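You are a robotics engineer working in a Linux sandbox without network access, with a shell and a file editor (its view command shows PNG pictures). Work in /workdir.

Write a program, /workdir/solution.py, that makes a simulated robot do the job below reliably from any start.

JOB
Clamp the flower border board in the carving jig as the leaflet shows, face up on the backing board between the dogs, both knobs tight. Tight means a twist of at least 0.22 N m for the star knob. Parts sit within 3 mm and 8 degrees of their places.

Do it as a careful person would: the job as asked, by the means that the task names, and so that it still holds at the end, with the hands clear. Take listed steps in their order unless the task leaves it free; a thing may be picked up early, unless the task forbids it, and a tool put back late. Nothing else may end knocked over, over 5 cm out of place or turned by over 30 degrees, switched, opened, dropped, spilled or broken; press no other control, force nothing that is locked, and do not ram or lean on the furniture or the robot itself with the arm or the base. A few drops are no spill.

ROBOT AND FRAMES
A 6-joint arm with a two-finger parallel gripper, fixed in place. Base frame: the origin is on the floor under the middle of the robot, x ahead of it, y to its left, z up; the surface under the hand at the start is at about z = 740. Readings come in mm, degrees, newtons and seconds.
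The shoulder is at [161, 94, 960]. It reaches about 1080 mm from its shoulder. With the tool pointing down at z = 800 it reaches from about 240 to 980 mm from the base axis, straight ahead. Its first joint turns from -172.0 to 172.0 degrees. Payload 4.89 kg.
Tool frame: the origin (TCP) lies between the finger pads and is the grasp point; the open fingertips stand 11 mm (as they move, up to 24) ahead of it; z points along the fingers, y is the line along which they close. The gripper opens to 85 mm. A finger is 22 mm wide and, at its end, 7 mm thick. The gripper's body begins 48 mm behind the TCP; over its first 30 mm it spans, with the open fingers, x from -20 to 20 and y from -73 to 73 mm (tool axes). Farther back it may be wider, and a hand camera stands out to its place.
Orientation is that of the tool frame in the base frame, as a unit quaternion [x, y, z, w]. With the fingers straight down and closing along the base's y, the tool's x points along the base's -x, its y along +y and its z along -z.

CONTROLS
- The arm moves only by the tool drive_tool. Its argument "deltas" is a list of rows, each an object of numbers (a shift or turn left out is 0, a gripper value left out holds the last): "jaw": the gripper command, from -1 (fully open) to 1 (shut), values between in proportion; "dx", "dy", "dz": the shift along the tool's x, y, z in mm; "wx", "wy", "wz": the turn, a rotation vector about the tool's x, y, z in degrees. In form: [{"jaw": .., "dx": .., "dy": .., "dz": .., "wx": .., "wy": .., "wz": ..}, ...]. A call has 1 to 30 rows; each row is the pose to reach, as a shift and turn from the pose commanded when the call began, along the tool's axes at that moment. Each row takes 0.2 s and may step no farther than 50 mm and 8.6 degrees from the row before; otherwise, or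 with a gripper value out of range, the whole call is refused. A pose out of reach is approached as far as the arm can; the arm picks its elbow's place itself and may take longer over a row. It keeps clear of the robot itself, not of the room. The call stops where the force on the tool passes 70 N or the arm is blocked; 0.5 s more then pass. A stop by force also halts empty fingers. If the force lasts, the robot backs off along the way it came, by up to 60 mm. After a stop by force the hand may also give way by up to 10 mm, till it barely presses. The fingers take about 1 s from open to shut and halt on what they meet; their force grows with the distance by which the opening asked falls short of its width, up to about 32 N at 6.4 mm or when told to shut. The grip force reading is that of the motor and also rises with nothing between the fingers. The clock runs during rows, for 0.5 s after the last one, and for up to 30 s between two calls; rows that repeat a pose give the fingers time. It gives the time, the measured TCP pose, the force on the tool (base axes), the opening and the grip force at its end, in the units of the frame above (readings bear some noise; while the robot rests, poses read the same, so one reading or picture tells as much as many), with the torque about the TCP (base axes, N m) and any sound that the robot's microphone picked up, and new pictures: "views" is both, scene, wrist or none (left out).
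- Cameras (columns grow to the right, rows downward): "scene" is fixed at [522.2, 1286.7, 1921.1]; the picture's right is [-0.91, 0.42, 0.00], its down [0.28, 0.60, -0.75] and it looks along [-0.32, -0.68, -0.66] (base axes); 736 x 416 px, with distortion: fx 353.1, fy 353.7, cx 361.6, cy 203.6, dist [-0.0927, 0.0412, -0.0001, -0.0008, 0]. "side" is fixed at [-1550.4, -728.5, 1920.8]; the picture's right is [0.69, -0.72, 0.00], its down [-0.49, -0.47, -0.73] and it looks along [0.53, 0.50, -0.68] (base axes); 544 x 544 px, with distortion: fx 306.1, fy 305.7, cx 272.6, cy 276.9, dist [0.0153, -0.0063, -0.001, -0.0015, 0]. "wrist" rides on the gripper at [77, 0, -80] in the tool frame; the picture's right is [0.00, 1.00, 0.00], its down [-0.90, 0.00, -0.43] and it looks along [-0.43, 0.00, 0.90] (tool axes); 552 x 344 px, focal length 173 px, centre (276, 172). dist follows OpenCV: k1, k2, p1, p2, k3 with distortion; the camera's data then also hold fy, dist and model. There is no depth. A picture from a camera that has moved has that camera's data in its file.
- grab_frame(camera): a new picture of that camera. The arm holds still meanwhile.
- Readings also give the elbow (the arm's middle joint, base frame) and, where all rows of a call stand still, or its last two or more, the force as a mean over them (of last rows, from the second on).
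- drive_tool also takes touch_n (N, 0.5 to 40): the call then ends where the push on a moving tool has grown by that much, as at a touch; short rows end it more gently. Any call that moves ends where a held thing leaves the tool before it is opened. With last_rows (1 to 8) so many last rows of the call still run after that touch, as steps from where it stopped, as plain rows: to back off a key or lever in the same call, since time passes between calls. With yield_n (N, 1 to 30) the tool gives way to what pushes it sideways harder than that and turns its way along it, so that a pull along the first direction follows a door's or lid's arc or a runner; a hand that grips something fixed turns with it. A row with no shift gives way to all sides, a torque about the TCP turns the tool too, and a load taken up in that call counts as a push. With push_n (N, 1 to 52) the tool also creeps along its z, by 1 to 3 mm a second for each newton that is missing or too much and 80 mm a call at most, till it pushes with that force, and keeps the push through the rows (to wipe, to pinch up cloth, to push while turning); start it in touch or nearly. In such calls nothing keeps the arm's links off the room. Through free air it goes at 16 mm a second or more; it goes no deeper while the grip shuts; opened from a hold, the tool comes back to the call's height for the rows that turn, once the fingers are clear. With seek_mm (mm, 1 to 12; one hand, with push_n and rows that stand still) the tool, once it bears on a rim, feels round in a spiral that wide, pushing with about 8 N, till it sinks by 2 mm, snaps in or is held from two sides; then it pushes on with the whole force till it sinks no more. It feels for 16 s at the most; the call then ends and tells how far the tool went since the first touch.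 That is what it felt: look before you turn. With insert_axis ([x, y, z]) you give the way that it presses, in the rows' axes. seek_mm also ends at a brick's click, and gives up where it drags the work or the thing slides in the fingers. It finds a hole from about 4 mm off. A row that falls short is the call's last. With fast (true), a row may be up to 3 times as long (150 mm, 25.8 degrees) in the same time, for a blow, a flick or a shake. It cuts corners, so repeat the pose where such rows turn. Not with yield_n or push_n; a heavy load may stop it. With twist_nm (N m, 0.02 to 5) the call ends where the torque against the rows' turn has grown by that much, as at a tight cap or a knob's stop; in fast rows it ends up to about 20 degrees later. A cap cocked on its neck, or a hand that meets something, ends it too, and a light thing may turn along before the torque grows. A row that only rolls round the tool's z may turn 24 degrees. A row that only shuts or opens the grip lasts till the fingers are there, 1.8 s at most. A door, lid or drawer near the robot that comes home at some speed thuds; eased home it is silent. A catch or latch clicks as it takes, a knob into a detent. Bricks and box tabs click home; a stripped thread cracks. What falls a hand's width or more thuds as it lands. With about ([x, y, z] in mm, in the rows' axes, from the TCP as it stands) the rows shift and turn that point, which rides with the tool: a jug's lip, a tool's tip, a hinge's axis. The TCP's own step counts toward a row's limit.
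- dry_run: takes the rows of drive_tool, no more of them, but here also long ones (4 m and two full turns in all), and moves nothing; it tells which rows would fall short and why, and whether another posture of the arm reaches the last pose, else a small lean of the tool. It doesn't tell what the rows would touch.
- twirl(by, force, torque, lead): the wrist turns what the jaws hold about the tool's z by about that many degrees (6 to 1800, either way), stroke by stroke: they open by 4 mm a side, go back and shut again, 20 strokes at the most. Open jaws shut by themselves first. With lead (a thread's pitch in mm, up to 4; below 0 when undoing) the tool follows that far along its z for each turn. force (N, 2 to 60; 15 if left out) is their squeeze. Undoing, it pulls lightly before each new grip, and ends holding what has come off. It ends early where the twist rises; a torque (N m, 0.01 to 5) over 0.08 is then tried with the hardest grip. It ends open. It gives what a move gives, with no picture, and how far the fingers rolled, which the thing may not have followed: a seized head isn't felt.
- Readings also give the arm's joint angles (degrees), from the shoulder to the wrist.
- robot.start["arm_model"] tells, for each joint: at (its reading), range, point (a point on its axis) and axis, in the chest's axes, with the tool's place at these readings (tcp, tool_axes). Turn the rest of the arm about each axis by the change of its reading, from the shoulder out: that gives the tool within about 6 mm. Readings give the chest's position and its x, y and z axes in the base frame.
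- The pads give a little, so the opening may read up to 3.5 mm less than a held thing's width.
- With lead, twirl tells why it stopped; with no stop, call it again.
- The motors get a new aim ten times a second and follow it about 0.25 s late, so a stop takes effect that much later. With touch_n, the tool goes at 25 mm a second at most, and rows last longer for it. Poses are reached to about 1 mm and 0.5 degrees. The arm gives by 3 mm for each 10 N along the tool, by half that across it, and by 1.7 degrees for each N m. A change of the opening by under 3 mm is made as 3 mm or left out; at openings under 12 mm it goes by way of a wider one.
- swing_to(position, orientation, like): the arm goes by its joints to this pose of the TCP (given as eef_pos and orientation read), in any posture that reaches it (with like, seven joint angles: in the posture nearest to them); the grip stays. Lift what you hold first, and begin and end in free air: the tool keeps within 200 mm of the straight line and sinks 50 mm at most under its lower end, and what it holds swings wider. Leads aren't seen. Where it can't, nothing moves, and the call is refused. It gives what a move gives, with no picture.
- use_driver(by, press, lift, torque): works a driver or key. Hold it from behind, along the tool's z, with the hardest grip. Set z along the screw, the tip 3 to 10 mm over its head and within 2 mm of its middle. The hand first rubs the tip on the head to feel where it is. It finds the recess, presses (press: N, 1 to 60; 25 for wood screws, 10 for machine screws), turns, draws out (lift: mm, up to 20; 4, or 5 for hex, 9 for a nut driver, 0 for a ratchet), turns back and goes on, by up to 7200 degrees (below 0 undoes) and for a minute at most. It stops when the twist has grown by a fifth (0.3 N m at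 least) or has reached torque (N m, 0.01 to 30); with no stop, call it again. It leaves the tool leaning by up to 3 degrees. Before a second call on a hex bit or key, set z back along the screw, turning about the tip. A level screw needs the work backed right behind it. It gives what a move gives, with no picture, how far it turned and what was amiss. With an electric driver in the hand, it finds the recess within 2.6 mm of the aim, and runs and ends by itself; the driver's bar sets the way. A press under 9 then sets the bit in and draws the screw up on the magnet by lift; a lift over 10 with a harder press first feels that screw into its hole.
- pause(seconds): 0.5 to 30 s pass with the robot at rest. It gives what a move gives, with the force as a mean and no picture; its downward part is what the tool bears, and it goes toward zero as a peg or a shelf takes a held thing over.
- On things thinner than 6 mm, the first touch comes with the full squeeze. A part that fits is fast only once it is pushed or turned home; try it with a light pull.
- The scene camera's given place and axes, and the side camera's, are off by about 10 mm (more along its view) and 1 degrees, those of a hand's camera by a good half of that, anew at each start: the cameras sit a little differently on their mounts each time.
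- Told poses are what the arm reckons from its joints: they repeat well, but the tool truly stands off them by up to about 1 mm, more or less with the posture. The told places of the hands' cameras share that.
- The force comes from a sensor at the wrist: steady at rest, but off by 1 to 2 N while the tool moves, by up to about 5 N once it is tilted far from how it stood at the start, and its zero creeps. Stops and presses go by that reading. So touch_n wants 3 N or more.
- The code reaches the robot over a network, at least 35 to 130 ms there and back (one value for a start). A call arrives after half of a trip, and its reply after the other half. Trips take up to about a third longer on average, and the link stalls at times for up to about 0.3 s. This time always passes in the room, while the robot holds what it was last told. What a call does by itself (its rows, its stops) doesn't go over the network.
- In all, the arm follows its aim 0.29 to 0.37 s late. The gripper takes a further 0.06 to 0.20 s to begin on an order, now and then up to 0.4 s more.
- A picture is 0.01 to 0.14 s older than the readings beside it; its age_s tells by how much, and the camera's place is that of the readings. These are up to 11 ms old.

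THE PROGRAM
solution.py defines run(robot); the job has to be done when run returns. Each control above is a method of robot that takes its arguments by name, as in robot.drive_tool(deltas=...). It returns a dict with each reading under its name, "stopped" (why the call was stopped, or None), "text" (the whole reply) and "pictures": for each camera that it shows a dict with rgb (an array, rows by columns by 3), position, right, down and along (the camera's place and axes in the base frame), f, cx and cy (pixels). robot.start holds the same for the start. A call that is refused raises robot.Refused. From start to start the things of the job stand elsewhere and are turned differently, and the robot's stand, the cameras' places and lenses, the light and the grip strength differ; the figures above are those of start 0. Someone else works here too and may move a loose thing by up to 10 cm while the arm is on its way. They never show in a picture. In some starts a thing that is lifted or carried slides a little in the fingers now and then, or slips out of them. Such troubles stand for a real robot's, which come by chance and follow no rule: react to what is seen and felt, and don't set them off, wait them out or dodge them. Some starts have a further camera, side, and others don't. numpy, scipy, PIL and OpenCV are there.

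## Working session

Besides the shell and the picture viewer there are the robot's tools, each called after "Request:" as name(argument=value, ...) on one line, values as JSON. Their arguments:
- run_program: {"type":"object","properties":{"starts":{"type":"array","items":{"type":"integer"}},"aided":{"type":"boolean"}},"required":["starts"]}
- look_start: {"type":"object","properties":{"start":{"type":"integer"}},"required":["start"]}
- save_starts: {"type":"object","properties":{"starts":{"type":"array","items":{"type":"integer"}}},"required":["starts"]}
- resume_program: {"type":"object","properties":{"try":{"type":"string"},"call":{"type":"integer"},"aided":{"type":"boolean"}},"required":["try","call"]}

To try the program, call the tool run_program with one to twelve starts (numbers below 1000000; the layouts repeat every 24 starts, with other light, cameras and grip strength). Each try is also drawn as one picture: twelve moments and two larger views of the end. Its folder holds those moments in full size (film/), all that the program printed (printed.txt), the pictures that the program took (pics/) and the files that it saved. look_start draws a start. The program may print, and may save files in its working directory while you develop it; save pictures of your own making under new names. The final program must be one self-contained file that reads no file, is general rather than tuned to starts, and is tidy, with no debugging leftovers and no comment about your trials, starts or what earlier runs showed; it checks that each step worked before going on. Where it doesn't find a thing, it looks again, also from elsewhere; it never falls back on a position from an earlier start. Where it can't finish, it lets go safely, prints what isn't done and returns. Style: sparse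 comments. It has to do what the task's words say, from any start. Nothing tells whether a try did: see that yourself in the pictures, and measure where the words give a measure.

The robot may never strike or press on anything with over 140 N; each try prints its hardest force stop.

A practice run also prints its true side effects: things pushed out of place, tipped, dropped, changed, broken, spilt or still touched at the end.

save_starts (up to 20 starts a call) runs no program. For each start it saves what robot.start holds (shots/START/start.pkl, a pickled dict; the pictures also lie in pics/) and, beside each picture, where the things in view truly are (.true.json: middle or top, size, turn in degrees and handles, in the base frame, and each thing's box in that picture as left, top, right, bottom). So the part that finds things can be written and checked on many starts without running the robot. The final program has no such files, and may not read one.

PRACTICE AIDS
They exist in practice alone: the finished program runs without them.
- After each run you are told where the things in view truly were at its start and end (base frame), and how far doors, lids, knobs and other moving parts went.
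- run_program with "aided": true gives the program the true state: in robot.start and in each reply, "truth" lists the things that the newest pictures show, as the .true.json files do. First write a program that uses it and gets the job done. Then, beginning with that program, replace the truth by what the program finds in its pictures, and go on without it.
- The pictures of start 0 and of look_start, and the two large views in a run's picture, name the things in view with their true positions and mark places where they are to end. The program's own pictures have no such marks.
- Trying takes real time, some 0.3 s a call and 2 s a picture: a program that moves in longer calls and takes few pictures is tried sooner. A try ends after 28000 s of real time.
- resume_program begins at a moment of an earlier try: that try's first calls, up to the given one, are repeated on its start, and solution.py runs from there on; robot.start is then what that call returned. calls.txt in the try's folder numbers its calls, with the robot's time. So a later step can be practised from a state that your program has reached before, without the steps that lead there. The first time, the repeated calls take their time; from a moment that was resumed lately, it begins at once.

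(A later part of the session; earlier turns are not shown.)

Request:
run_program(starts=[5,12,14,15,16,17,18,20], aided=true)

```text
start 5: the program ran to its end; ended at 1150 s after 535 calls; force stops 0; side effects: none; picture: runs/020_start5/film.png
truly, at the start (base frame, mm): pale backing board middle [692.0, 8.0, 748.0], turned -129.0 degrees; flower border board middle [511.0, -202.0, 750.0], turned -141.0 degrees; bench dog middle [835.0, 11.0, 771.0], turned 45.0 degrees; bench dog middle [873.0, -28.0, 771.0], turned 45.0 degrees; bench dog middle [911.0, -66.0, 771.0], turned 45.0 degrees; bench dog middle [950.0, -104.0, 771.0], turned 45.0 degrees; clamp bar middle [692.0, -534.0, 748.0], turned 61.0 degrees; clamp bar middle [460.0, -385.0, 748.0], turned 118.0 degrees; star knob middle [685.0, -400.0, 751.0], turned 15.0 degrees; star knob middle [607.0, -385.0, 751.0], turned 22.0 degrees
truly, at the end (base frame, mm): pale backing board middle [704.0, -127.0, 791.0], turned -135.0 degrees; flower border board middle [511.0, -202.0, 750.0], turned -141.0 degrees; bench dog middle [748.0, -119.0, 771.0], turned 45.0 degrees; bench dog middle [656.0, -211.0, 771.0], turned 46.0 degrees; bench dog middle [714.0, -268.0, 771.0], turned 46.0 degrees; bench dog middle [806.0, -177.0, 771.0], turned 45.0 degrees; clamp bar middle [692.0, -534.0, 748.0], turned 61.0 degrees; clamp bar middle [460.0, -385.0, 748.0], turned 118.0 degrees; star knob middle [685.0, -400.0, 751.0], turned 15.0 degrees; star knob middle [607.0, -385.0, 751.0], turned 22.0 degrees; carving jig leaflet middle [969.0, -420.0, 873.0], turned -145.0 degrees
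Stopped: a bench dog could not be fitted. Not done: bench dog, bench dog, backing board, flower board, clamp bar, clamp bar, star knob, star knob.

start 12: the program ran to its end; ended at 687 s after 391 calls; force stops 0; side effects: none; picture: runs/020_start12/film.png
truly, at the start (base frame, mm): pale backing board middle [517.0, -25.0, 748.0], turned -137.0 degrees; flower border board middle [371.0, -206.0, 750.0], turned 86.0 degrees; bench dog middle [694.0, 11.0, 771.0], turned 45.0 degrees; bench dog middle [732.0, -28.0, 771.0], turned 45.0 degrees; bench dog middle [770.0, -66.0, 771.0], turned 45.0 degrees; bench dog middle [808.0, -104.0, 771.0], turned 45.0 degrees; clamp bar middle [554.0, -518.0, 748.0], turned -40.0 degrees; clamp bar middle [436.0, -436.0, 748.0], turned 177.0 degrees; star knob middle [460.0, -368.0, 751.0], turned 51.0 degrees; star knob middle [562.0, -410.0, 751.0], turned -14.0 degrees; short petal middle [268.0, -614.0, 748.0], turned -143.0 degrees; long petal middle [314.0, -660.0, 748.0], turned 57.0 degrees; long petal middle [208.0, -675.0, 748.0], turned -137.0 degrees; short petal middle [360.0, -706.0, 748.0], turned -124.0 degrees; short petal middle [254.0, -721.0, 748.0], turned 50.0 degrees
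truly, at the end (base frame, mm): pale backing board middle [591.0, -194.0, 774.0], turned -135.0 degrees; flower border board middle [590.0, -195.0, 792.0], turned -135.0 degrees; bench dog middle [607.0, -119.0, 771.0], turned 56.0 degrees; bench dog middle [515.0, -211.0, 771.0], turned 45.0 degrees; bench dog middle [573.0, -269.0, 771.0], turned 45.0 degrees; bench dog middle [665.0, -177.0, 771.0], turned 33.0 degrees; clamp bar middle [506.0, -277.0, 810.0], turned -135.0 degrees; clamp bar middle [674.0, -111.0, 810.0], turned -135.0 degrees; star knob middle [506.0, -277.0, 836.0], turned 165.0 degrees; star knob middle [673.0, -110.0, 836.0], turned -14.0 degrees; short petal middle [268.0, -614.0, 748.0], turned -143.0 degrees; long petal middle [314.0, -660.0, 748.0], turned 57.0 degrees; short petal middle [360.0, -706.0, 748.0], turned -124.0 degrees; carving jig leaflet middle [804.0, -379.0, 873.0], turned -134.0 degrees; long petal middle [208.0, -675.0, 748.0], turned -137.0 degrees
The flower border board is clamped and both knobs are tight.

start 14: the program ran to its end; ended at 1044 s after 525 calls; force stops 0; side effects: none; picture: runs/020_start14/film.png
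truly, at the start (base frame, mm): pale backing board middle [678.0, -66.0, 748.0], turned -134.0 degrees; flower border board middle [492.0, -282.0, 750.0], turned -111.0 degrees; bench dog middle [800.0, -96.0, 771.0], turned 45.0 degrees; bench dog middle [838.0, -134.0, 771.0], turned 45.0 degrees; bench dog middle [876.0, -172.0, 771.0], turned 45.0 degrees; bench dog middle [914.0, -210.0, 771.0], turned 45.0 degrees; clamp bar middle [680.0, -524.0, 748.0], turned 169.0 degrees; clamp bar middle [475.0, -526.0, 748.0], turned 91.0 degrees; star knob middle [541.0, -459.0, 751.0], turned 16.0 degrees; star knob middle [627.0, -609.0, 751.0], turned 62.0 degrees
truly, at the end (base frame, mm): pale backing board middle [697.0, -299.0, 774.0], turned -136.0 degrees; flower border board middle [697.0, -298.0, 792.0], turned -137.0 degrees; bench dog middle [713.0, -225.0, 771.0], turned 45.0 degrees; bench dog middle [620.0, -316.0, 772.0], turned 49.0 degrees; bench dog middle [679.0, -375.0, 771.0], turned 45.0 degrees; bench dog middle [771.0, -283.0, 771.0], turned 42.0 degrees; clamp bar middle [780.0, -216.0, 810.0], turned -135.0 degrees; clamp bar middle [612.0, -383.0, 810.0], turned -133.0 degrees; star knob middle [779.0, -217.0, 836.0], turned 45.0 degrees; star knob middle [642.0, -409.0, 783.0], turned 67.0 degrees; carving jig leaflet middle [916.0, -504.0, 873.0], turned -137.0 degrees
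Stopped: a star knob could not be fitted. Not done: star knob.

start 15: the program ran to its end; ended at 923 s after 466 calls; force stops 0; side effects: none; picture: runs/020_start15/film.png
truly, at the start (base frame, mm): pale backing board middle [646.0, -115.0, 748.0], turned -154.0 degrees; flower border board middle [474.0, -318.0, 750.0], turned -138.0 degrees; bench dog middle [800.0, -96.0, 771.0], turned 45.0 degrees; bench dog middle [838.0, -134.0, 771.0], turned 45.0 degrees; bench dog middle [876.0, -172.0, 771.0], turned 45.0 degrees; bench dog middle [914.0, -210.0, 771.0], turned 45.0 degrees; clamp bar middle [768.0, -481.0, 748.0], turned -62.0 degrees; clamp bar middle [568.0, -676.0, 748.0], turned -115.0 degrees; star knob middle [502.0, -482.0, 751.0], turned -27.0 degrees; star knob middle [583.0, -529.0, 751.0], turned 14.0 degrees
truly, at the end (base frame, mm): pale backing board middle [485.0, -285.0, 748.0], turned -90.0 degrees; flower border board middle [342.0, -427.0, 750.0], turned -135.0 degrees; bench dog middle [713.0, -225.0, 771.0], turned 43.0 degrees; bench dog middle [620.0, -317.0, 771.0], turned 30.0 degrees; bench dog middle [679.0, -375.0, 771.0], turned 18.0 degrees; bench dog middle [645.0, -129.0, 752.0], turned -59.0 degrees; clamp bar middle [768.0, -481.0, 748.0], turned -62.0 degrees; clamp bar middle [568.0, -676.0, 748.0], turned -115.0 degrees; star knob middle [502.0, -482.0, 751.0], turned -27.0 degrees; star knob middle [583.0, -529.0, 751.0], turned 14.0 degrees
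Stopped: a bench dog could not be fitted. Not done: bench dog, backing board, flower board, clamp bar, clamp bar, star knob, star knob.

start 16: the program ran to its end; ended at 990 s after 498 calls; force stops 0; side effects: none; picture: runs/020_start16/film.png
truly, at the start (base frame, mm): pale backing board middle [699.0, -36.0, 748.0], turned 48.0 degrees; flower border board middle [516.0, -258.0, 750.0], turned -137.0 degrees; bench dog middle [835.0, -60.0, 771.0], turned 45.0 degrees; bench dog middle [873.0, -98.0, 771.0], turned 45.0 degrees; bench dog middle [911.0, -137.0, 771.0], turned 45.0 degrees; bench dog middle [950.0, -175.0, 771.0], turned 45.0 degrees; clamp bar middle [520.0, -367.0, 748.0], turned -135.0 degrees; clamp bar middle [451.0, -472.0, 748.0], turned 104.0 degrees; star knob middle [552.0, -433.0, 751.0], turned 25.0 degrees; star knob middle [616.0, -504.0, 751.0], turned -174.0 degrees
truly, at the end (base frame, mm): pale backing board middle [377.0, -393.0, 768.0], turned 90.0 degrees; flower border board middle [515.0, -257.0, 750.0], turned -136.0 degrees; bench dog middle [748.0, -189.0, 771.0], turned 45.0 degrees; bench dog middle [656.0, -282.0, 771.0], turned 45.0 degrees; bench dog middle [806.0, -248.0, 771.0], turned 6.0 degrees; bench dog middle [714.0, -340.0, 771.0], turned 45.0 degrees; clamp bar middle [520.0, -367.0, 748.0], turned -135.0 degrees; clamp bar middle [451.0, -472.0, 748.0], turned 104.0 degrees; star knob middle [552.0, -433.0, 751.0], turned 25.0 degrees; star knob middle [616.0, -504.0, 751.0], turned -174.0 degrees; short petal middle [409.0, -685.0, 748.0], turned -143.0 degrees; long petal middle [349.0, -745.0, 748.0], turned -137.0 degrees; long petal middle [455.0, -731.0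, 748.0], turned 57.0 degrees; short petal middle [395.0, -791.0, 748.0], turned 50.0 degrees; short petal middle [501.0, -777.0, 748.0], turned -124.0 degrees
Stopped: a backing board could not be fitted. Not done: backing board, flower board, clamp bar, clamp bar, star knob, star knob.

start 17: the program ran to its end; ended at 608 s after 333 calls; force stops 0; side effects: none; picture: runs/020_start17/film.png
truly, at the start (base frame, mm): pale backing board middle [694.0, 20.0, 748.0], turned -123.0 degrees; flower border board middle [530.0, -217.0, 750.0], turned -131.0 degrees; bench dog middle [835.0, 10.0, 771.0], turned 45.0 degrees; bench dog middle [873.0, -28.0, 771.0], turned 45.0 degrees; bench dog middle [911.0, -66.0, 771.0], turned 45.0 degrees; bench dog middle [950.0, -104.0, 771.0], turned 45.0 degrees; clamp bar middle [473.0, -403.0, 748.0], turned -44.0 degrees; clamp bar middle [819.0, -313.0, 748.0], turned -154.0 degrees; star knob middle [573.0, -328.0, 751.0], turned 28.0 degrees; star knob middle [643.0, -365.0, 751.0], turned 65.0 degrees
truly, at the end (base frame, mm): pale backing board middle [732.0, -195.0, 774.0], turned -135.0 degrees; flower border board middle [610.0, -139.0, 750.0], turned -133.0 degrees; bench dog middle [656.0, -211.0, 771.0], turned 46.0 degrees; bench dog middle [806.0, -177.0, 771.0], turned 5.0 degrees; bench dog middle [748.0, -119.0, 771.0], turned 108.0 degrees; bench dog middle [714.0, -269.0, 771.0], turned 46.0 degrees; clamp bar middle [473.0, -403.0, 748.0], turned -44.0 degrees; clamp bar middle [819.0, -313.0, 748.0], turned -154.0 degrees; star knob middle [573.0, -328.0, 751.0], turned 28.0 degrees; star knob middle [643.0, -365.0, 751.0], turned 65.0 degrees; short petal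 middle [409.0, -615.0, 748.0], turned -143.0 degrees
Stopped: a flower board could not be fitted. Not done: flower board, clamp bar, clamp bar, star knob, star knob.

start 18: the program ran to its end; ended at 573 s after 322 calls; force stops 0; side effects: none; picture: runs/020_start18/film.png
truly, at the start (base frame, mm): pale backing board middle [604.0, 76.0, 748.0], turned -139.0 degrees; flower border board middle [450.0, -121.0, 750.0], turned -112.0 degrees; bench dog middle [764.0, 81.0, 771.0], turned 45.0 degrees; bench dog middle [803.0, 43.0, 771.0], turned 45.0 degrees; bench dog middle [841.0, 5.0, 771.0], turned 45.0 degrees; bench dog middle [879.0, -33.0, 771.0], turned 45.0 degrees; clamp bar middle [398.0, -406.0, 748.0], turned -83.0 degrees; clamp bar middle [354.0, -266.0, 748.0], turned -101.0 degrees; star knob middle [556.0, -360.0, 751.0], turned 23.0 degrees; star knob middle [637.0, -331.0, 751.0], turned 174.0 degrees; short petal middle [339.0, -544.0, 748.0], turned -143.0 degrees; long petal middle [385.0, -590.0, 748.0], turned 57.0 degrees; long petal middle [279.0, -604.0, 748.0], turned -137.0 degrees; short petal middle [325.0, -650.0, 748.0], turned 50.0 degrees; short petal middle [431.0, -636.0, 748.0], turned -124.0 degrees
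truly, at the end (base frame, mm): pale backing board middle [661.0, -123.0, 774.0], turned -135.0 degrees; flower border board middle [661.0, -122.0, 792.0], turned -135.0 degrees; bench dog middle [677.0, -48.0, 771.0], turned 45.0 degrees; bench dog middle [586.0, -140.0, 771.0], turned 36.0 degrees; bench dog middle [643.0, -198.0, 771.0], turned 45.0 degrees; bench dog middle [735.0, -106.0, 771.0], turned 45.0 degrees; clamp bar middle [576.0, -207.0, 810.0], turned 45.0 degrees; clamp bar middle [744.0, -40.0, 810.0], turned -135.0 degrees; star knob middle [577.0, -206.0, 836.0], turned 44.0 degrees; star knob middle [744.0, -40.0, 836.0], turned 165.0 degrees; short petal middle [339.0, -544.0, 748.0], turned -143.0 degrees; long petal middle [385.0, -590.0, 748.0], turned 57.0 degrees; carving jig leaflet middle [851.0, -348.0, 873.0], turned -142.0 degrees; long petal middle [279.0, -604.0, 748.0], turned -137.0 degrees
The flower border board is clamped and both knobs are tight.

start 20: the program ran to its end; ended at 653 s after 351 calls; force stops 0; side effects: none; picture: runs/020_start20/film.png
truly, at the start (base frame, mm): pale backing board middle [697.0, 45.0, 748.0], turned -133.0 degrees; flower border board middle [493.0, -137.0, 750.0], turned -135.0 degrees; bench dog middle [800.0, 46.0, 771.0], turned 45.0 degrees; bench dog middle [838.0, 8.0, 771.0], turned 45.0 degrees; bench dog middle [876.0, -30.0, 771.0], turned 45.0 degrees; bench dog middle [914.0, -69.0, 771.0], turned 45.0 degrees; clamp bar middle [482.0, -368.0, 748.0], turned -167.0 degrees; clamp bar middle [762.0, -300.0, 748.0], turned 60.0 degrees; star knob middle [709.0, -351.0, 751.0], turned 72.0 degrees; star knob middle [600.0, -355.0, 751.0],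 turned -107.0 degrees; short petal middle [374.0, -579.0, 748.0], turned -143.0 degrees
truly, at the end (base frame, mm): pale backing board middle [695.0, -159.0, 774.0], turned -135.0 degrees; flower border board middle [695.0, -158.0, 792.0], turned -135.0 degrees; bench dog middle [712.0, -83.0, 771.0], turned 39.0 degrees; bench dog middle [620.0, -175.0, 771.0], turned 46.0 degrees; bench dog middle [679.0, -234.0, 771.0], turned 45.0 degrees; bench dog middle [770.0, -141.0, 771.0], turned 45.0 degrees; clamp bar middle [612.0, -242.0, 810.0], turned -135.0 degrees; clamp bar middle [779.0, -75.0, 810.0], turned 45.0 degrees; star knob middle [612.0, -242.0, 836.0], turned 104.0 degrees; star knob middle [779.0, -75.0, 836.0], turned -135.0 degrees; short petal middle [374.0, -579.0, 748.0], turned -143.0 degrees; long petal middle [420.0, -625.0, 748.0], turned 57.0 degrees; short petal middle [466.0, -671.0, 748.0], turned -124.0 degrees; carving jig leaflet middle [914.0, -373.0, 873.0], turned -131.0 degrees; long petal middle [314.0, -639.0, 748.0], turned -137.0 degrees
The flower border board is clamped and both knobs are tight.
```

```bash
cd /workdir && ls && ls src dev && wc -l src/*.py && cat mk.sh && ls -d tries/* 2>/dev/null | tail -20
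```

```text
dev
final.py
mk.sh
pics
runs
shots
solution.py
src
src_bak1
start0
v
dev:
S.pkl
ba0.py
ba1.py
base.py
c2.py
cal12.pkl
col.py
drop.py
ed.py
ev.py
exp.py
fm.py
lg.py
lib.py
m.py
ov.py
sum.sh
t1.py
t10.py
t11.py
t12.py
t13.py
t14.py
t2.py
t3.py
t4.py
t5.py
t6.py
t7.py
t8.py
t9.py
tr.py
truthjob.py
wrap.py

src:
a_head.py
b_view.py
c_arm.py
d_model.py
e_see.py
f_job.py
   99 src/a_head.py
  217 src/b_view.py
  152 src/c_arm.py
  175 src/d_model.py
  221 src/e_see.py
  437 src/f_job.py
 1301 total
cd /workdir; cat src/[a-f]_*.py > final.py
case "$1" in final) cp final.py solution.py;; drop) cat final.py dev/wrap.py dev/drop.py > solution.py;; *) cat final.py dev/wrap.py > solution.py;; esac
python -c "import solution"
```

```bash
cd /workdir && cat src/a_head.py src/b_view.py src/c_arm.py
```

```text
"""Clamp the flower border board in the carving jig.

Lengths are in mm and angles in degrees. The jig frame has its origin on top of the plate, in
its middle, with x towards the dog rack and y towards the bench's front edge.
"""
import itertools
from collections import Counter
from dataclasses import dataclass
from functools import lru_cache

import cv2
import numpy as np
from scipy.ndimage import map_coordinates
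from scipy.optimize import least_squares
from scipy.spatial.transform import Rotation

BENCH_HEIGHT = 740.0
BENCH = -26.0
PLATE = (160.0, 85.5)
HOLES = np.array([[x, y, 0.0] for x in (-65, 65) for y in (-69.6, -41, 41, 69.6)])
HOLE_RADIUS = 7.5
STUD_X, STUD_TOP = 118.0, 67.0
RACK_X, RACK_Y = 218.0, -10.0
LEAFLET = (210.0, 80.0, 165.0)
PITCH = 1.25
SEATED = 63.0
TIGHT, FIRM = 0.24, 0.36

DOWN = np.diag([-1.0, 1.0, -1.0])
UP = np.array([0.0, 0.0, 1.0])


class Trouble(Exception):
    """The job cannot go on."""


def turn(vector):
    return Rotation.from_rotvec(vector, degrees=True).as_matrix()


def yawed(angle):
    return turn([0, 0, angle])


def hand_axes(yaw, tilt=0.0):
    """Tool axes with the camera facing along yaw; a positive tilt lowers the camera."""
    return yawed(yaw) @ DOWN @ turn([0, -tilt, 0])


def wrap(angle, period=360.0):
    return (angle + period / 2) % period - period / 2


def heading(vector):
    return float(np.degrees(np.arctan2(vector[1], vector[0])))


def rotation_between(first, second):
    return Rotation.from_matrix(first.T @ second).as_rotvec(degrees=True)


def corners(x0, x1, y0, y1, z0, z1):
    return np.array(list(itertools.product((x0, x1), (y0, y1), (z0, z1))), float)


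def fingertip(opening):
    """How far the fingertips stand ahead of the TCP."""
    return 11 + 0.925 * (np.sqrt(57.15 ** 2 - (opening / 2 - 4.9) ** 2) - 43.04)


@dataclass
class Pose:
    p: np.ndarray
    R: np.ndarray

    def __call__(self, points):
        return np.asarray(points, float) @ self.R.T + self.p

    def __matmul__(self, other):
        return Pose(self(other.p), self.R @ other.R)

    def inverse(self):
        return Pose(-self.R.T @ self.p, self.R.T)

    def shifted(self, by):
        return Pose(self.p + by, self.R)

    def raised(self, by):
        return self.shifted(UP * by)

    def nudged(self, by):
        """Shifted by by[:3] and turned by by[3:] along its own axes."""
        return self @ Pose(np.asarray(by[:3], float), turn(by[3:]))


def flat_pose(x, y, z, yaw=0.0):
    return Pose(np.array([x, y, z], float), yawed(yaw))


# ---------------------------------------------------------------- pictures

class View:
    """A picture with its camera's pose in the frame that is worked in."""

    def __init__(self, picture, tool=None, opening=85.0):
        self.rgb = np.ascontiguousarray(picture["rgb"])
        axes = np.array([picture[key] for key in ("right", "down", "along")], float).T
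        self.told = Pose(np.array(picture["position"], float), Rotation.from_matrix(axes).as_matrix())
        self.told_tool = tool
        self.camera, self.tool = self.told, tool
        self.opening = opening
        self.focal = np.array([picture["f"], picture.get("fy", picture["f"])], float)
        self.centre = np.array([picture["cx"], picture["cy"]], float)
        self.dist = picture.get("dist")
        self.height, self.width = self.rgb.shape[:2]
        self.smooth = cv2.GaussianBlur(self.rgb.astype(np.float32), (0, 0), 0.6)
        self.free = self.gripper_mask()

    def place(self, frame, mount):
        """Refer the view to a frame, with the camera's error on its mount taken out."""
        self.camera = frame.inverse() @ self.told.nudged(mount)
        self.tool = frame.inverse() @ self.told_tool
        self.free = self.gripper_mask()
        return self

    def project(self, points, camera=None):
        local = (camera or self.camera).inverse()(points)
        xy = local[..., :2] / np.maximum(local[..., 2:], 1e-3)
        if self.dist is not None:
            r2 = np.minimum((xy ** 2).sum(-1, keepdims=True), 2.5)
            xy = xy * (1 + self.dist[0] * r2 + self.dist[1] * r2 ** 2)
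        return xy * self.focal + self.centre

    def on_plane(self, pixels, z, camera=None):
        camera = camera or self.camera
        xy = (np.asarray(pixels, float) - self.centre) / self.focal
        rays = np.concatenate([xy, np.ones_like(xy[..., :1])], -1) @ camera.R.T
        return camera.p + rays * ((z - camera.p[2]) / np.minimum(rays[..., 2], -1e-6))[..., None]

    def gripper_mask(self):
        free = np.ones((self.height, self.width), np.uint8)
        if self.tool is None:
            return free
        half, tip = self.opening / 2, fingertip(self.opening)
        slack = 6.0 if self.camera is self.told else 0.7
        shapes = [corners(-20, 20, -45, 45, -70, -56)]
        for side in ([1, 1, 1], [1, -1, 1]):
            shapes += [corners(-11, 11, half - slack, half + 7.5 + slack, tip - 40, tip + slack) * side,
                       corners(-8, 8, half, half + 14 + slack, tip - 45, tip - 12 + slack) * side,
                       np.r_[corners(-15, 15, half, half + 34, tip - 62, tip - 42 + slack),
                             corners(-20, 20, 14, 78, -95, -70)] * side]
        for shape in shapes:
            outline = cv2.convexHull(np.round(self.project(self.tool(shape))).astype(np.int32))
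            cv2.fillConvexPoly(free, outline, 0)
        free[int(self.project(self.tool([0, 0, -62]))[1]):] = 0
        return cv2.erode(free, np.ones((3, 3), np.uint8))

    def sees(self, pixels):
        u, v = np.moveaxis(np.round(pixels).astype(int), -1, 0)
        inside = (u > 0) & (v > 0) & (u < self.width - 1) & (v < self.height - 1)
        return inside & (self.free[np.where(inside, v, 0), np.where(inside, u, 0)] > 0)

    def sample(self, image, pixels):
        where = np.clip(pixels, -9, 9999).astype(np.float32)
        flat = cv2.remap(image, where.reshape(where.shape[0], -1, 2), None, cv2.INTER_LINEAR)
        return flat.reshape(pixels.shape[:-1] + image.shape[2:])


def shades(rgb):
    """Colours as log red/green, log green/blue and log brightness."""
    rgb = np.asarray(rgb, np.float32) + 3
    return np.log(np.stack([rgb[..., 0] / rgb[..., 1], rgb[..., 1] / rgb[..., 2], rgb.mean(-1)], -1))


def grid(xs, ys, z):
    x, y = np.meshgrid(xs, ys)
    return np.stack([x, y, np.full_like(x, z, float)], -1)


# ---------------------------------------------------------------- finding the jig

def jig_template(yaw, step):
    span = np.arange(-35, 36) * step
    x, y, _ = np.moveaxis(grid(span, span, 0) @ yawed(yaw), -1, 0)
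    plate = (abs(x) < PLATE[0]) & (abs(y) < PLATE[1])
    used = (abs(x) < PLATE[0] + 22) & (abs(y) < PLATE[1] + 28)
    heel = (abs(abs(x) - 146) < 20) & (abs(y) < 26)
    hole = (abs(abs(x) - 65) < 8) & (abs(abs(y) - 55) < 22) & (abs(abs(y) - 55) > 7)
    return [np.float32(part) for part in (plate, plate & ~heel, plate & ~heel & ~hole, used)]


def jig_guesses(view, step=6):
    """Likely (score, frame) pairs for the jig, from a picture of any camera."""
    z = BENCH_HEIGHT - BENCH
    span = np.arange(-1200, 1201, step)
    places = grid(span, span, z)
    pixels = view.project(places)
    seen = view.sees(pixels).astype(np.float32)
    layers = np.moveaxis(view.sample(shades(view.smooth), pixels) - np.float32([0, 0.3, 4.5]), -1, 0) * seen
    best, best_yaw = np.zeros(seen.shape), np.zeros(seen.shape)
    for yaw in range(0, 180, 6):
        *patterns, used = jig_template(yaw, step)

        def gather(image, weights):
            return cv2.filter2D(image, -1, weights * used, borderType=cv2.BORDER_CONSTANT)

        count = np.maximum(gather(seen, 1), 1)
        score = np.clip(count / used.sum() / 0.7, 0, 1) * (np.linalg.norm(places[..., :2], axis=2) < 1050)
        for layer, pattern in zip(layers, patterns):
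            mean, share = gather(layer, 1) / count, gather(seen, pattern) / count
            spread = np.maximum(gather(layer * layer, 1) / count - mean ** 2, 0.003)
            common = gather(layer, pattern) / count - mean * share
            score *= np.cbrt(np.clip(common / np.sqrt(spread * np.maximum(share - share ** 2, 0.15)), 0, 1))
        best_yaw[score > best] = yaw
        best = np.maximum(best, score)
    guesses = []
    for _ in range(3):
        row, column = np.unravel_index(best.argmax(), best.shape)
        frame = flat_pose(span[column], span[row], z, best_yaw[row, column])
        if frame.inverse()([0, 0, 0])[1] < 0:
            frame = frame.nudged([0, 0, 0, 0, 0, 180])
        guesses.append((float(best[row, column]), frame))
        cv2.circle(best, (int(column), int(row)), 120 // step, 0, -1)
    return guesses


def ranked_guesses(views):
    """Frames where the jig may be, those first that several pictures agree on."""
    guesses = [guess for view in views for guess in jig_guesses(view) if guess[0] > 0.3]

    def merit(guess):
        return guess[0] + sum(score ** 2 for score, frame in guesses if np.linalg.norm(frame.p - guess[1].p) < 90)

    frames = []
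    for _, frame in sorted(guesses, key=merit, reverse=True):
        if all(np.linalg.norm(frame.p - other.p) > 90 for other in frames):
            frames.append(frame)
    return frames


def dark_spots(view):
    """Places on the plate's plane where the picture shows something like a dog hole."""
    red = view.smooth[..., 0]
    around = cv2.medianBlur(view.rgb[..., 0].copy(), 41)
    count, _, stats, middles = cv2.connectedComponentsWithStats((red < 0.6 * around).astype(np.uint8))
    spots = []
    for (_, _, wide, high, area), middle in zip(stats[1:count], middles[1:count]):
        if area > 12 and area > 0.5 * wide * high and view.sees(middle):
            spot, right, below = view.on_plane(middle + np.array([[0, 0], [1, 0], [0, 1]]), 0)
            if 90 < area * np.linalg.norm(np.cross(right - spot, below - spot)) < 300:
                spots.append(spot)
    return np.reshape(spots, (-1, 3))


def match_holes(view):
    """The jig's pose in the view's frame by its pattern of holes, or None."""
    spots = dark_spots(view)
    best, found = (5, 0), None
    for a, b in itertools.permutations(spots, 2):
        for i, j in ((1, 5), (2, 6), (0, 4), (3, 7)):
            yaw = heading(b - a)
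            if abs(np.linalg.norm(b - a) - 130) < 10 and abs(yaw) < 40:
                pose = Pose((a + b) / 2 - yawed(yaw) @ (HOLES[i] + HOLES[j]) / 2, yawed(yaw))
                gaps = np.linalg.norm(pose(HOLES)[:, None] - spots, axis=2).min(1)
                merit = ((gaps < 6).sum(), -np.minimum(gaps, 6).sum())
                if merit > best:
                    best, found = merit, pose
    return found


def hole_rims(view):
    """(hole, pixels on its rim) for each hole that shows clearly."""
    angles = np.linspace(0, 2 * np.pi, 24, endpoint=False)
    ring = np.c_[np.cos(angles), np.sin(angles), 0 * angles]
    steps = np.arange(-3, 3.01, 0.25)
    jig = match_holes(view)
    rims = []
    for spot in dark_spots(view):
        gaps = np.linalg.norm((jig(HOLES) if jig else HOLES) - spot, axis=1)
        rim = view.project(spot + HOLE_RADIUS * ring)
        along = np.roll(rim, -1, 0) - np.roll(rim, 1, 0)
        normal = along[:, ::-1] * [1, -1] / np.linalg.norm(along, axis=1, keepdims=True)
        normal *= np.sign(((rim - rim.mean(0)) * normal).sum())
        if gaps.min() > 6 or not view.sees(rim + 3 * normal).all():
            continue
        lines = rim[:, None] + normal[:, None] * steps[:, None]
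        slope = np.gradient(map_coordinates(view.smooth[..., 0], lines.T[::-1], order=3).T, axis=1)
        peak = slope.max(1, keepdims=True)
        if peak.min() > max(0.3 * np.median(peak), 1.0):
            weight = np.maximum(slope - 0.6 * peak, 0)
            rims.append((HOLES[gaps.argmin()], rim + normal * (weight @ steps / weight.sum(1))[:, None]))
    return rims


def circle_centre(points):
    return np.linalg.lstsq(np.c_[2 * points, np.ones(len(points))], (points ** 2).sum(1), rcond=None)[0][:2]


def calibrate(sightings, frame, mount):
    """Fit the jig's frame and the camera's error on its mount to (view, rims) pairs."""
    def unpack(x):
        return frame.nudged([*x[:3], 0, 0, x[3]]), x[4:10]

    def misfit(x):
        jig, error = unpack(x)
        parts = [0.25 * error / [4, 4, 4, 0.5, 0.5, 0.5], [0.25 * (jig.p[2] - BENCH_HEIGHT + BENCH) / 0.5]]
        for view, rims in sightings:
            camera = jig.inverse() @ view.told.nudged(error)
            for hole, rim in rims:
                parts.append(circle_centre((view.on_plane(rim, 0, camera) - hole)[:, :2]))
        return np.concatenate(parts)

    fit = least_squares(misfit, np.r_[np.zeros(4), mount], loss="soft_l1", f_scale=0.5)
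    return *unpack(fit.x), float(np.sqrt(np.mean(fit.fun[7:] ** 2)))


# ---------------------------------------------------------------- the arm

ROW_KEYS = ("dx", "dy", "dz", "wx", "wy", "wz")


class Kinematics:
    JOINTS = [0, 1, 3, 4, 5, 6]

    def __init__(self, start):
        model = start["arm_model"]
        self.at, self.limits, self.points, self.axes = (
            np.array(model[key], float)[self.JOINTS] for key in ("at", "range", "point", "axis"))
        self.axes /= np.linalg.norm(self.axes, axis=1, keepdims=True)
        self.chest = Pose(np.array(start["chest position"], float), np.array(start["chest axes"], float).T)
        self.tool = Pose(np.array(model["tcp"], float), Rotation.from_matrix(np.array(model["tool_axes"]).T).as_matrix())

    def forward(self, angles):
        pose, points, axes = self.chest, [], []
        for R, point, axis in zip(turn(self.axes * (angles - self.at)[:, None]), self.points, self.axes):
            points.append(pose(point))
            axes.append(pose.R @ axis)
            pose = pose @ Pose(point - R @ point, R)
        return pose @ self.tool, np.array(points), np.array(axes)

    def solve(self, target):
        """Joint angles for a tool pose in the start's posture, or None if it is not well in reach."""
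        angles = self.at.copy()
        swing = wrap(heading(target.p) - heading(self.chest(self.tool.p)))
        angles[[0, 5]] += swing, swing - wrap(heading(target.R[:, 1]) - heading(self.tool.R[:, 1]))
        for _ in range(25):
            pose, points, axes = self.forward(angles)
            error = np.r_[(target.p - pose.p) / 300, Rotation.from_matrix(target.R @ pose.R.T).as_rotvec()]
            if abs(error).max() < 1e-3:
                angles[5] = wrap(angles[5])
                inside = (angles > self.limits[:, 0] + 6) & (angles < self.limits[:, 1] - 6)
                return angles if inside.all() and angles[2] > 30 and 25 < angles[4] < 155 else None
            jacobian = np.c_[np.cross(axes, pose.p - points) / 300, axes].T
            step = np.degrees(np.linalg.solve(jacobian.T @ jacobian + 1e-4 * np.eye(6), jacobian.T @ error))
            angles += step * min(1, 25 / abs(step).max())
            angles[2] = max(angles[2], 10)
        return None


class Arm:
    """Moves the tool, given in the jig frame, and keeps the last readings."""

    def __init__(self, robot):
        self.robot = robot
        self.reply = robot.start
        self.kinematics = Kinematics(robot.start)
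        self.frame = flat_pose(0, 0, 0)
        self.mount = np.zeros(6)

    @property
    def told_tool(self):
        return Pose(np.array(self.reply["eef_pos"], float), Rotation.from_quat(self.reply["orientation"]).as_matrix())

    @property
    def tool(self):
        return self.frame.inverse() @ self.told_tool

    @property
    def opening(self):
        return float(self.reply["gripper_width"])

    @property
    def angles(self):
        return np.array(self.reply["joint angles"], float)[Kinematics.JOINTS]

    def solve(self, pose):
        return self.kinematics.solve(self.frame @ pose)

    def wrist_points(self, pose):
        """Points in the forearm and the wrist with the tool at a pose, or None if it is out of reach."""
        angles = self.solve(pose)
        if angles is None:
            return None
        joints = np.r_[self.frame.inverse()(self.kinematics.forward(angles)[1][2:5]), pose([[0, 0, -242]])]
        return np.linspace(joints[:-1], joints[1:], 5).reshape(-1, 3)

    def drive(self, rows, opening=None, **options):
        deltas = [dict(zip(ROW_KEYS, map(float, row))) for row in rows]
        if opening is not None:
            deltas = [dict(row, jaw=float(np.clip(1 - opening / 42.5, -1, 1))) for row in deltas]
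        self.reply = self.robot.drive_tool(deltas=deltas, **options)
        return self.reply["stopped"]

    def path(self, start, target, step=35.0):
        """Poses along the straight line to a target, turning the way that the wrist allows."""
        spin = wrap(heading(target.R[:, 1]) - heading(start.R[:, 1]))
        first, last = self.solve(start), self.solve(target)
        if last is not None:
            change = last - (self.angles if first is None else first)
            spin += 360 * round((change[0] - change[5] - spin) / 360)
        lean = rotation_between(start.R, yawed(-spin) @ target.R)
        count = np.ceil(max(np.linalg.norm(target.p - start.p) / step, (abs(spin) + np.linalg.norm(lean)) / 7.5, 1))
        return [Pose(start.p + (target.p - start.p) * share, yawed(spin * share) @ start.R @ turn(lean * share))
                for share in np.arange(1, count + 1) / count]

    def move(self, target, step=35.0, opening=None, **options):
        """Go straight to a pose. Returns whether the tool got there without a stop."""
        for _ in range(6):
            start = self.tool
            poses = self.path(start, target, step)
            stretch = poses[:22]
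            rows = [np.r_[start.inverse()(pose.p), rotation_between(start.R, pose.R)] for pose in stretch]
            if self.drive(rows + rows[-1:], opening, **options) or np.linalg.norm(self.tool.p - stretch[-1].p) > 10:
                return False
            if len(stretch) == len(poses):
                return True
        return False

    def feel_in(self):
        """Press lightly downwards and feel round for the hole or the stud."""
        self.drive([np.zeros(6)] * 3, push_n=10, seek_mm=4, insert_axis=(self.tool.R.T @ -UP).tolist())

    def twirl(self):
        """Run a knob down its thread. Returns whether the twist rose."""
        self.reply = self.robot.twirl(by=1800, force=20, torque=0.25, lead=PITCH)
        return bool(self.reply["stopped"])

    def twist(self, readings):
        """Mean torque about the vertical, positive against a clockwise turn."""
        return float(np.mean([self.pause()["ft_torque"][2] for _ in range(readings)]))

    def wring(self):
        """Turn a knob on till it is firm or the fingers ride up its lobes. Returns the twist that it took."""
        if self.angles[5] > 90:
            self.move(self.tool.nudged([0, 0, 0, 0, 0, -120]))
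        twists, idle = [0.0, 0.0], self.twist(3)
        self.set_jaws(0)
        narrowest = self.opening
        for _ in range(16):
            self.drive([[0, 0, 0, 0, 0, 4]] * 2)
            twists.append(self.twist(8) - idle)
            narrowest = min(narrowest, self.opening)
            if np.mean(twists[-3:]) > FIRM or self.opening > narrowest + 2:
                break
        return float(np.convolve(twists, np.ones(3) / 3).max())

    def set_jaws(self, opening):
        return self.drive([np.zeros(6)], opening)

    def pause(self, seconds=0.5):
        self.reply = self.robot.pause(seconds=seconds)
        return self.reply

    def look(self):
        picture = self.robot.grab_frame(camera="wrist")["pictures"]["wrist"]
        return View(picture, self.told_tool, self.opening).place(self.frame, self.mount)
```

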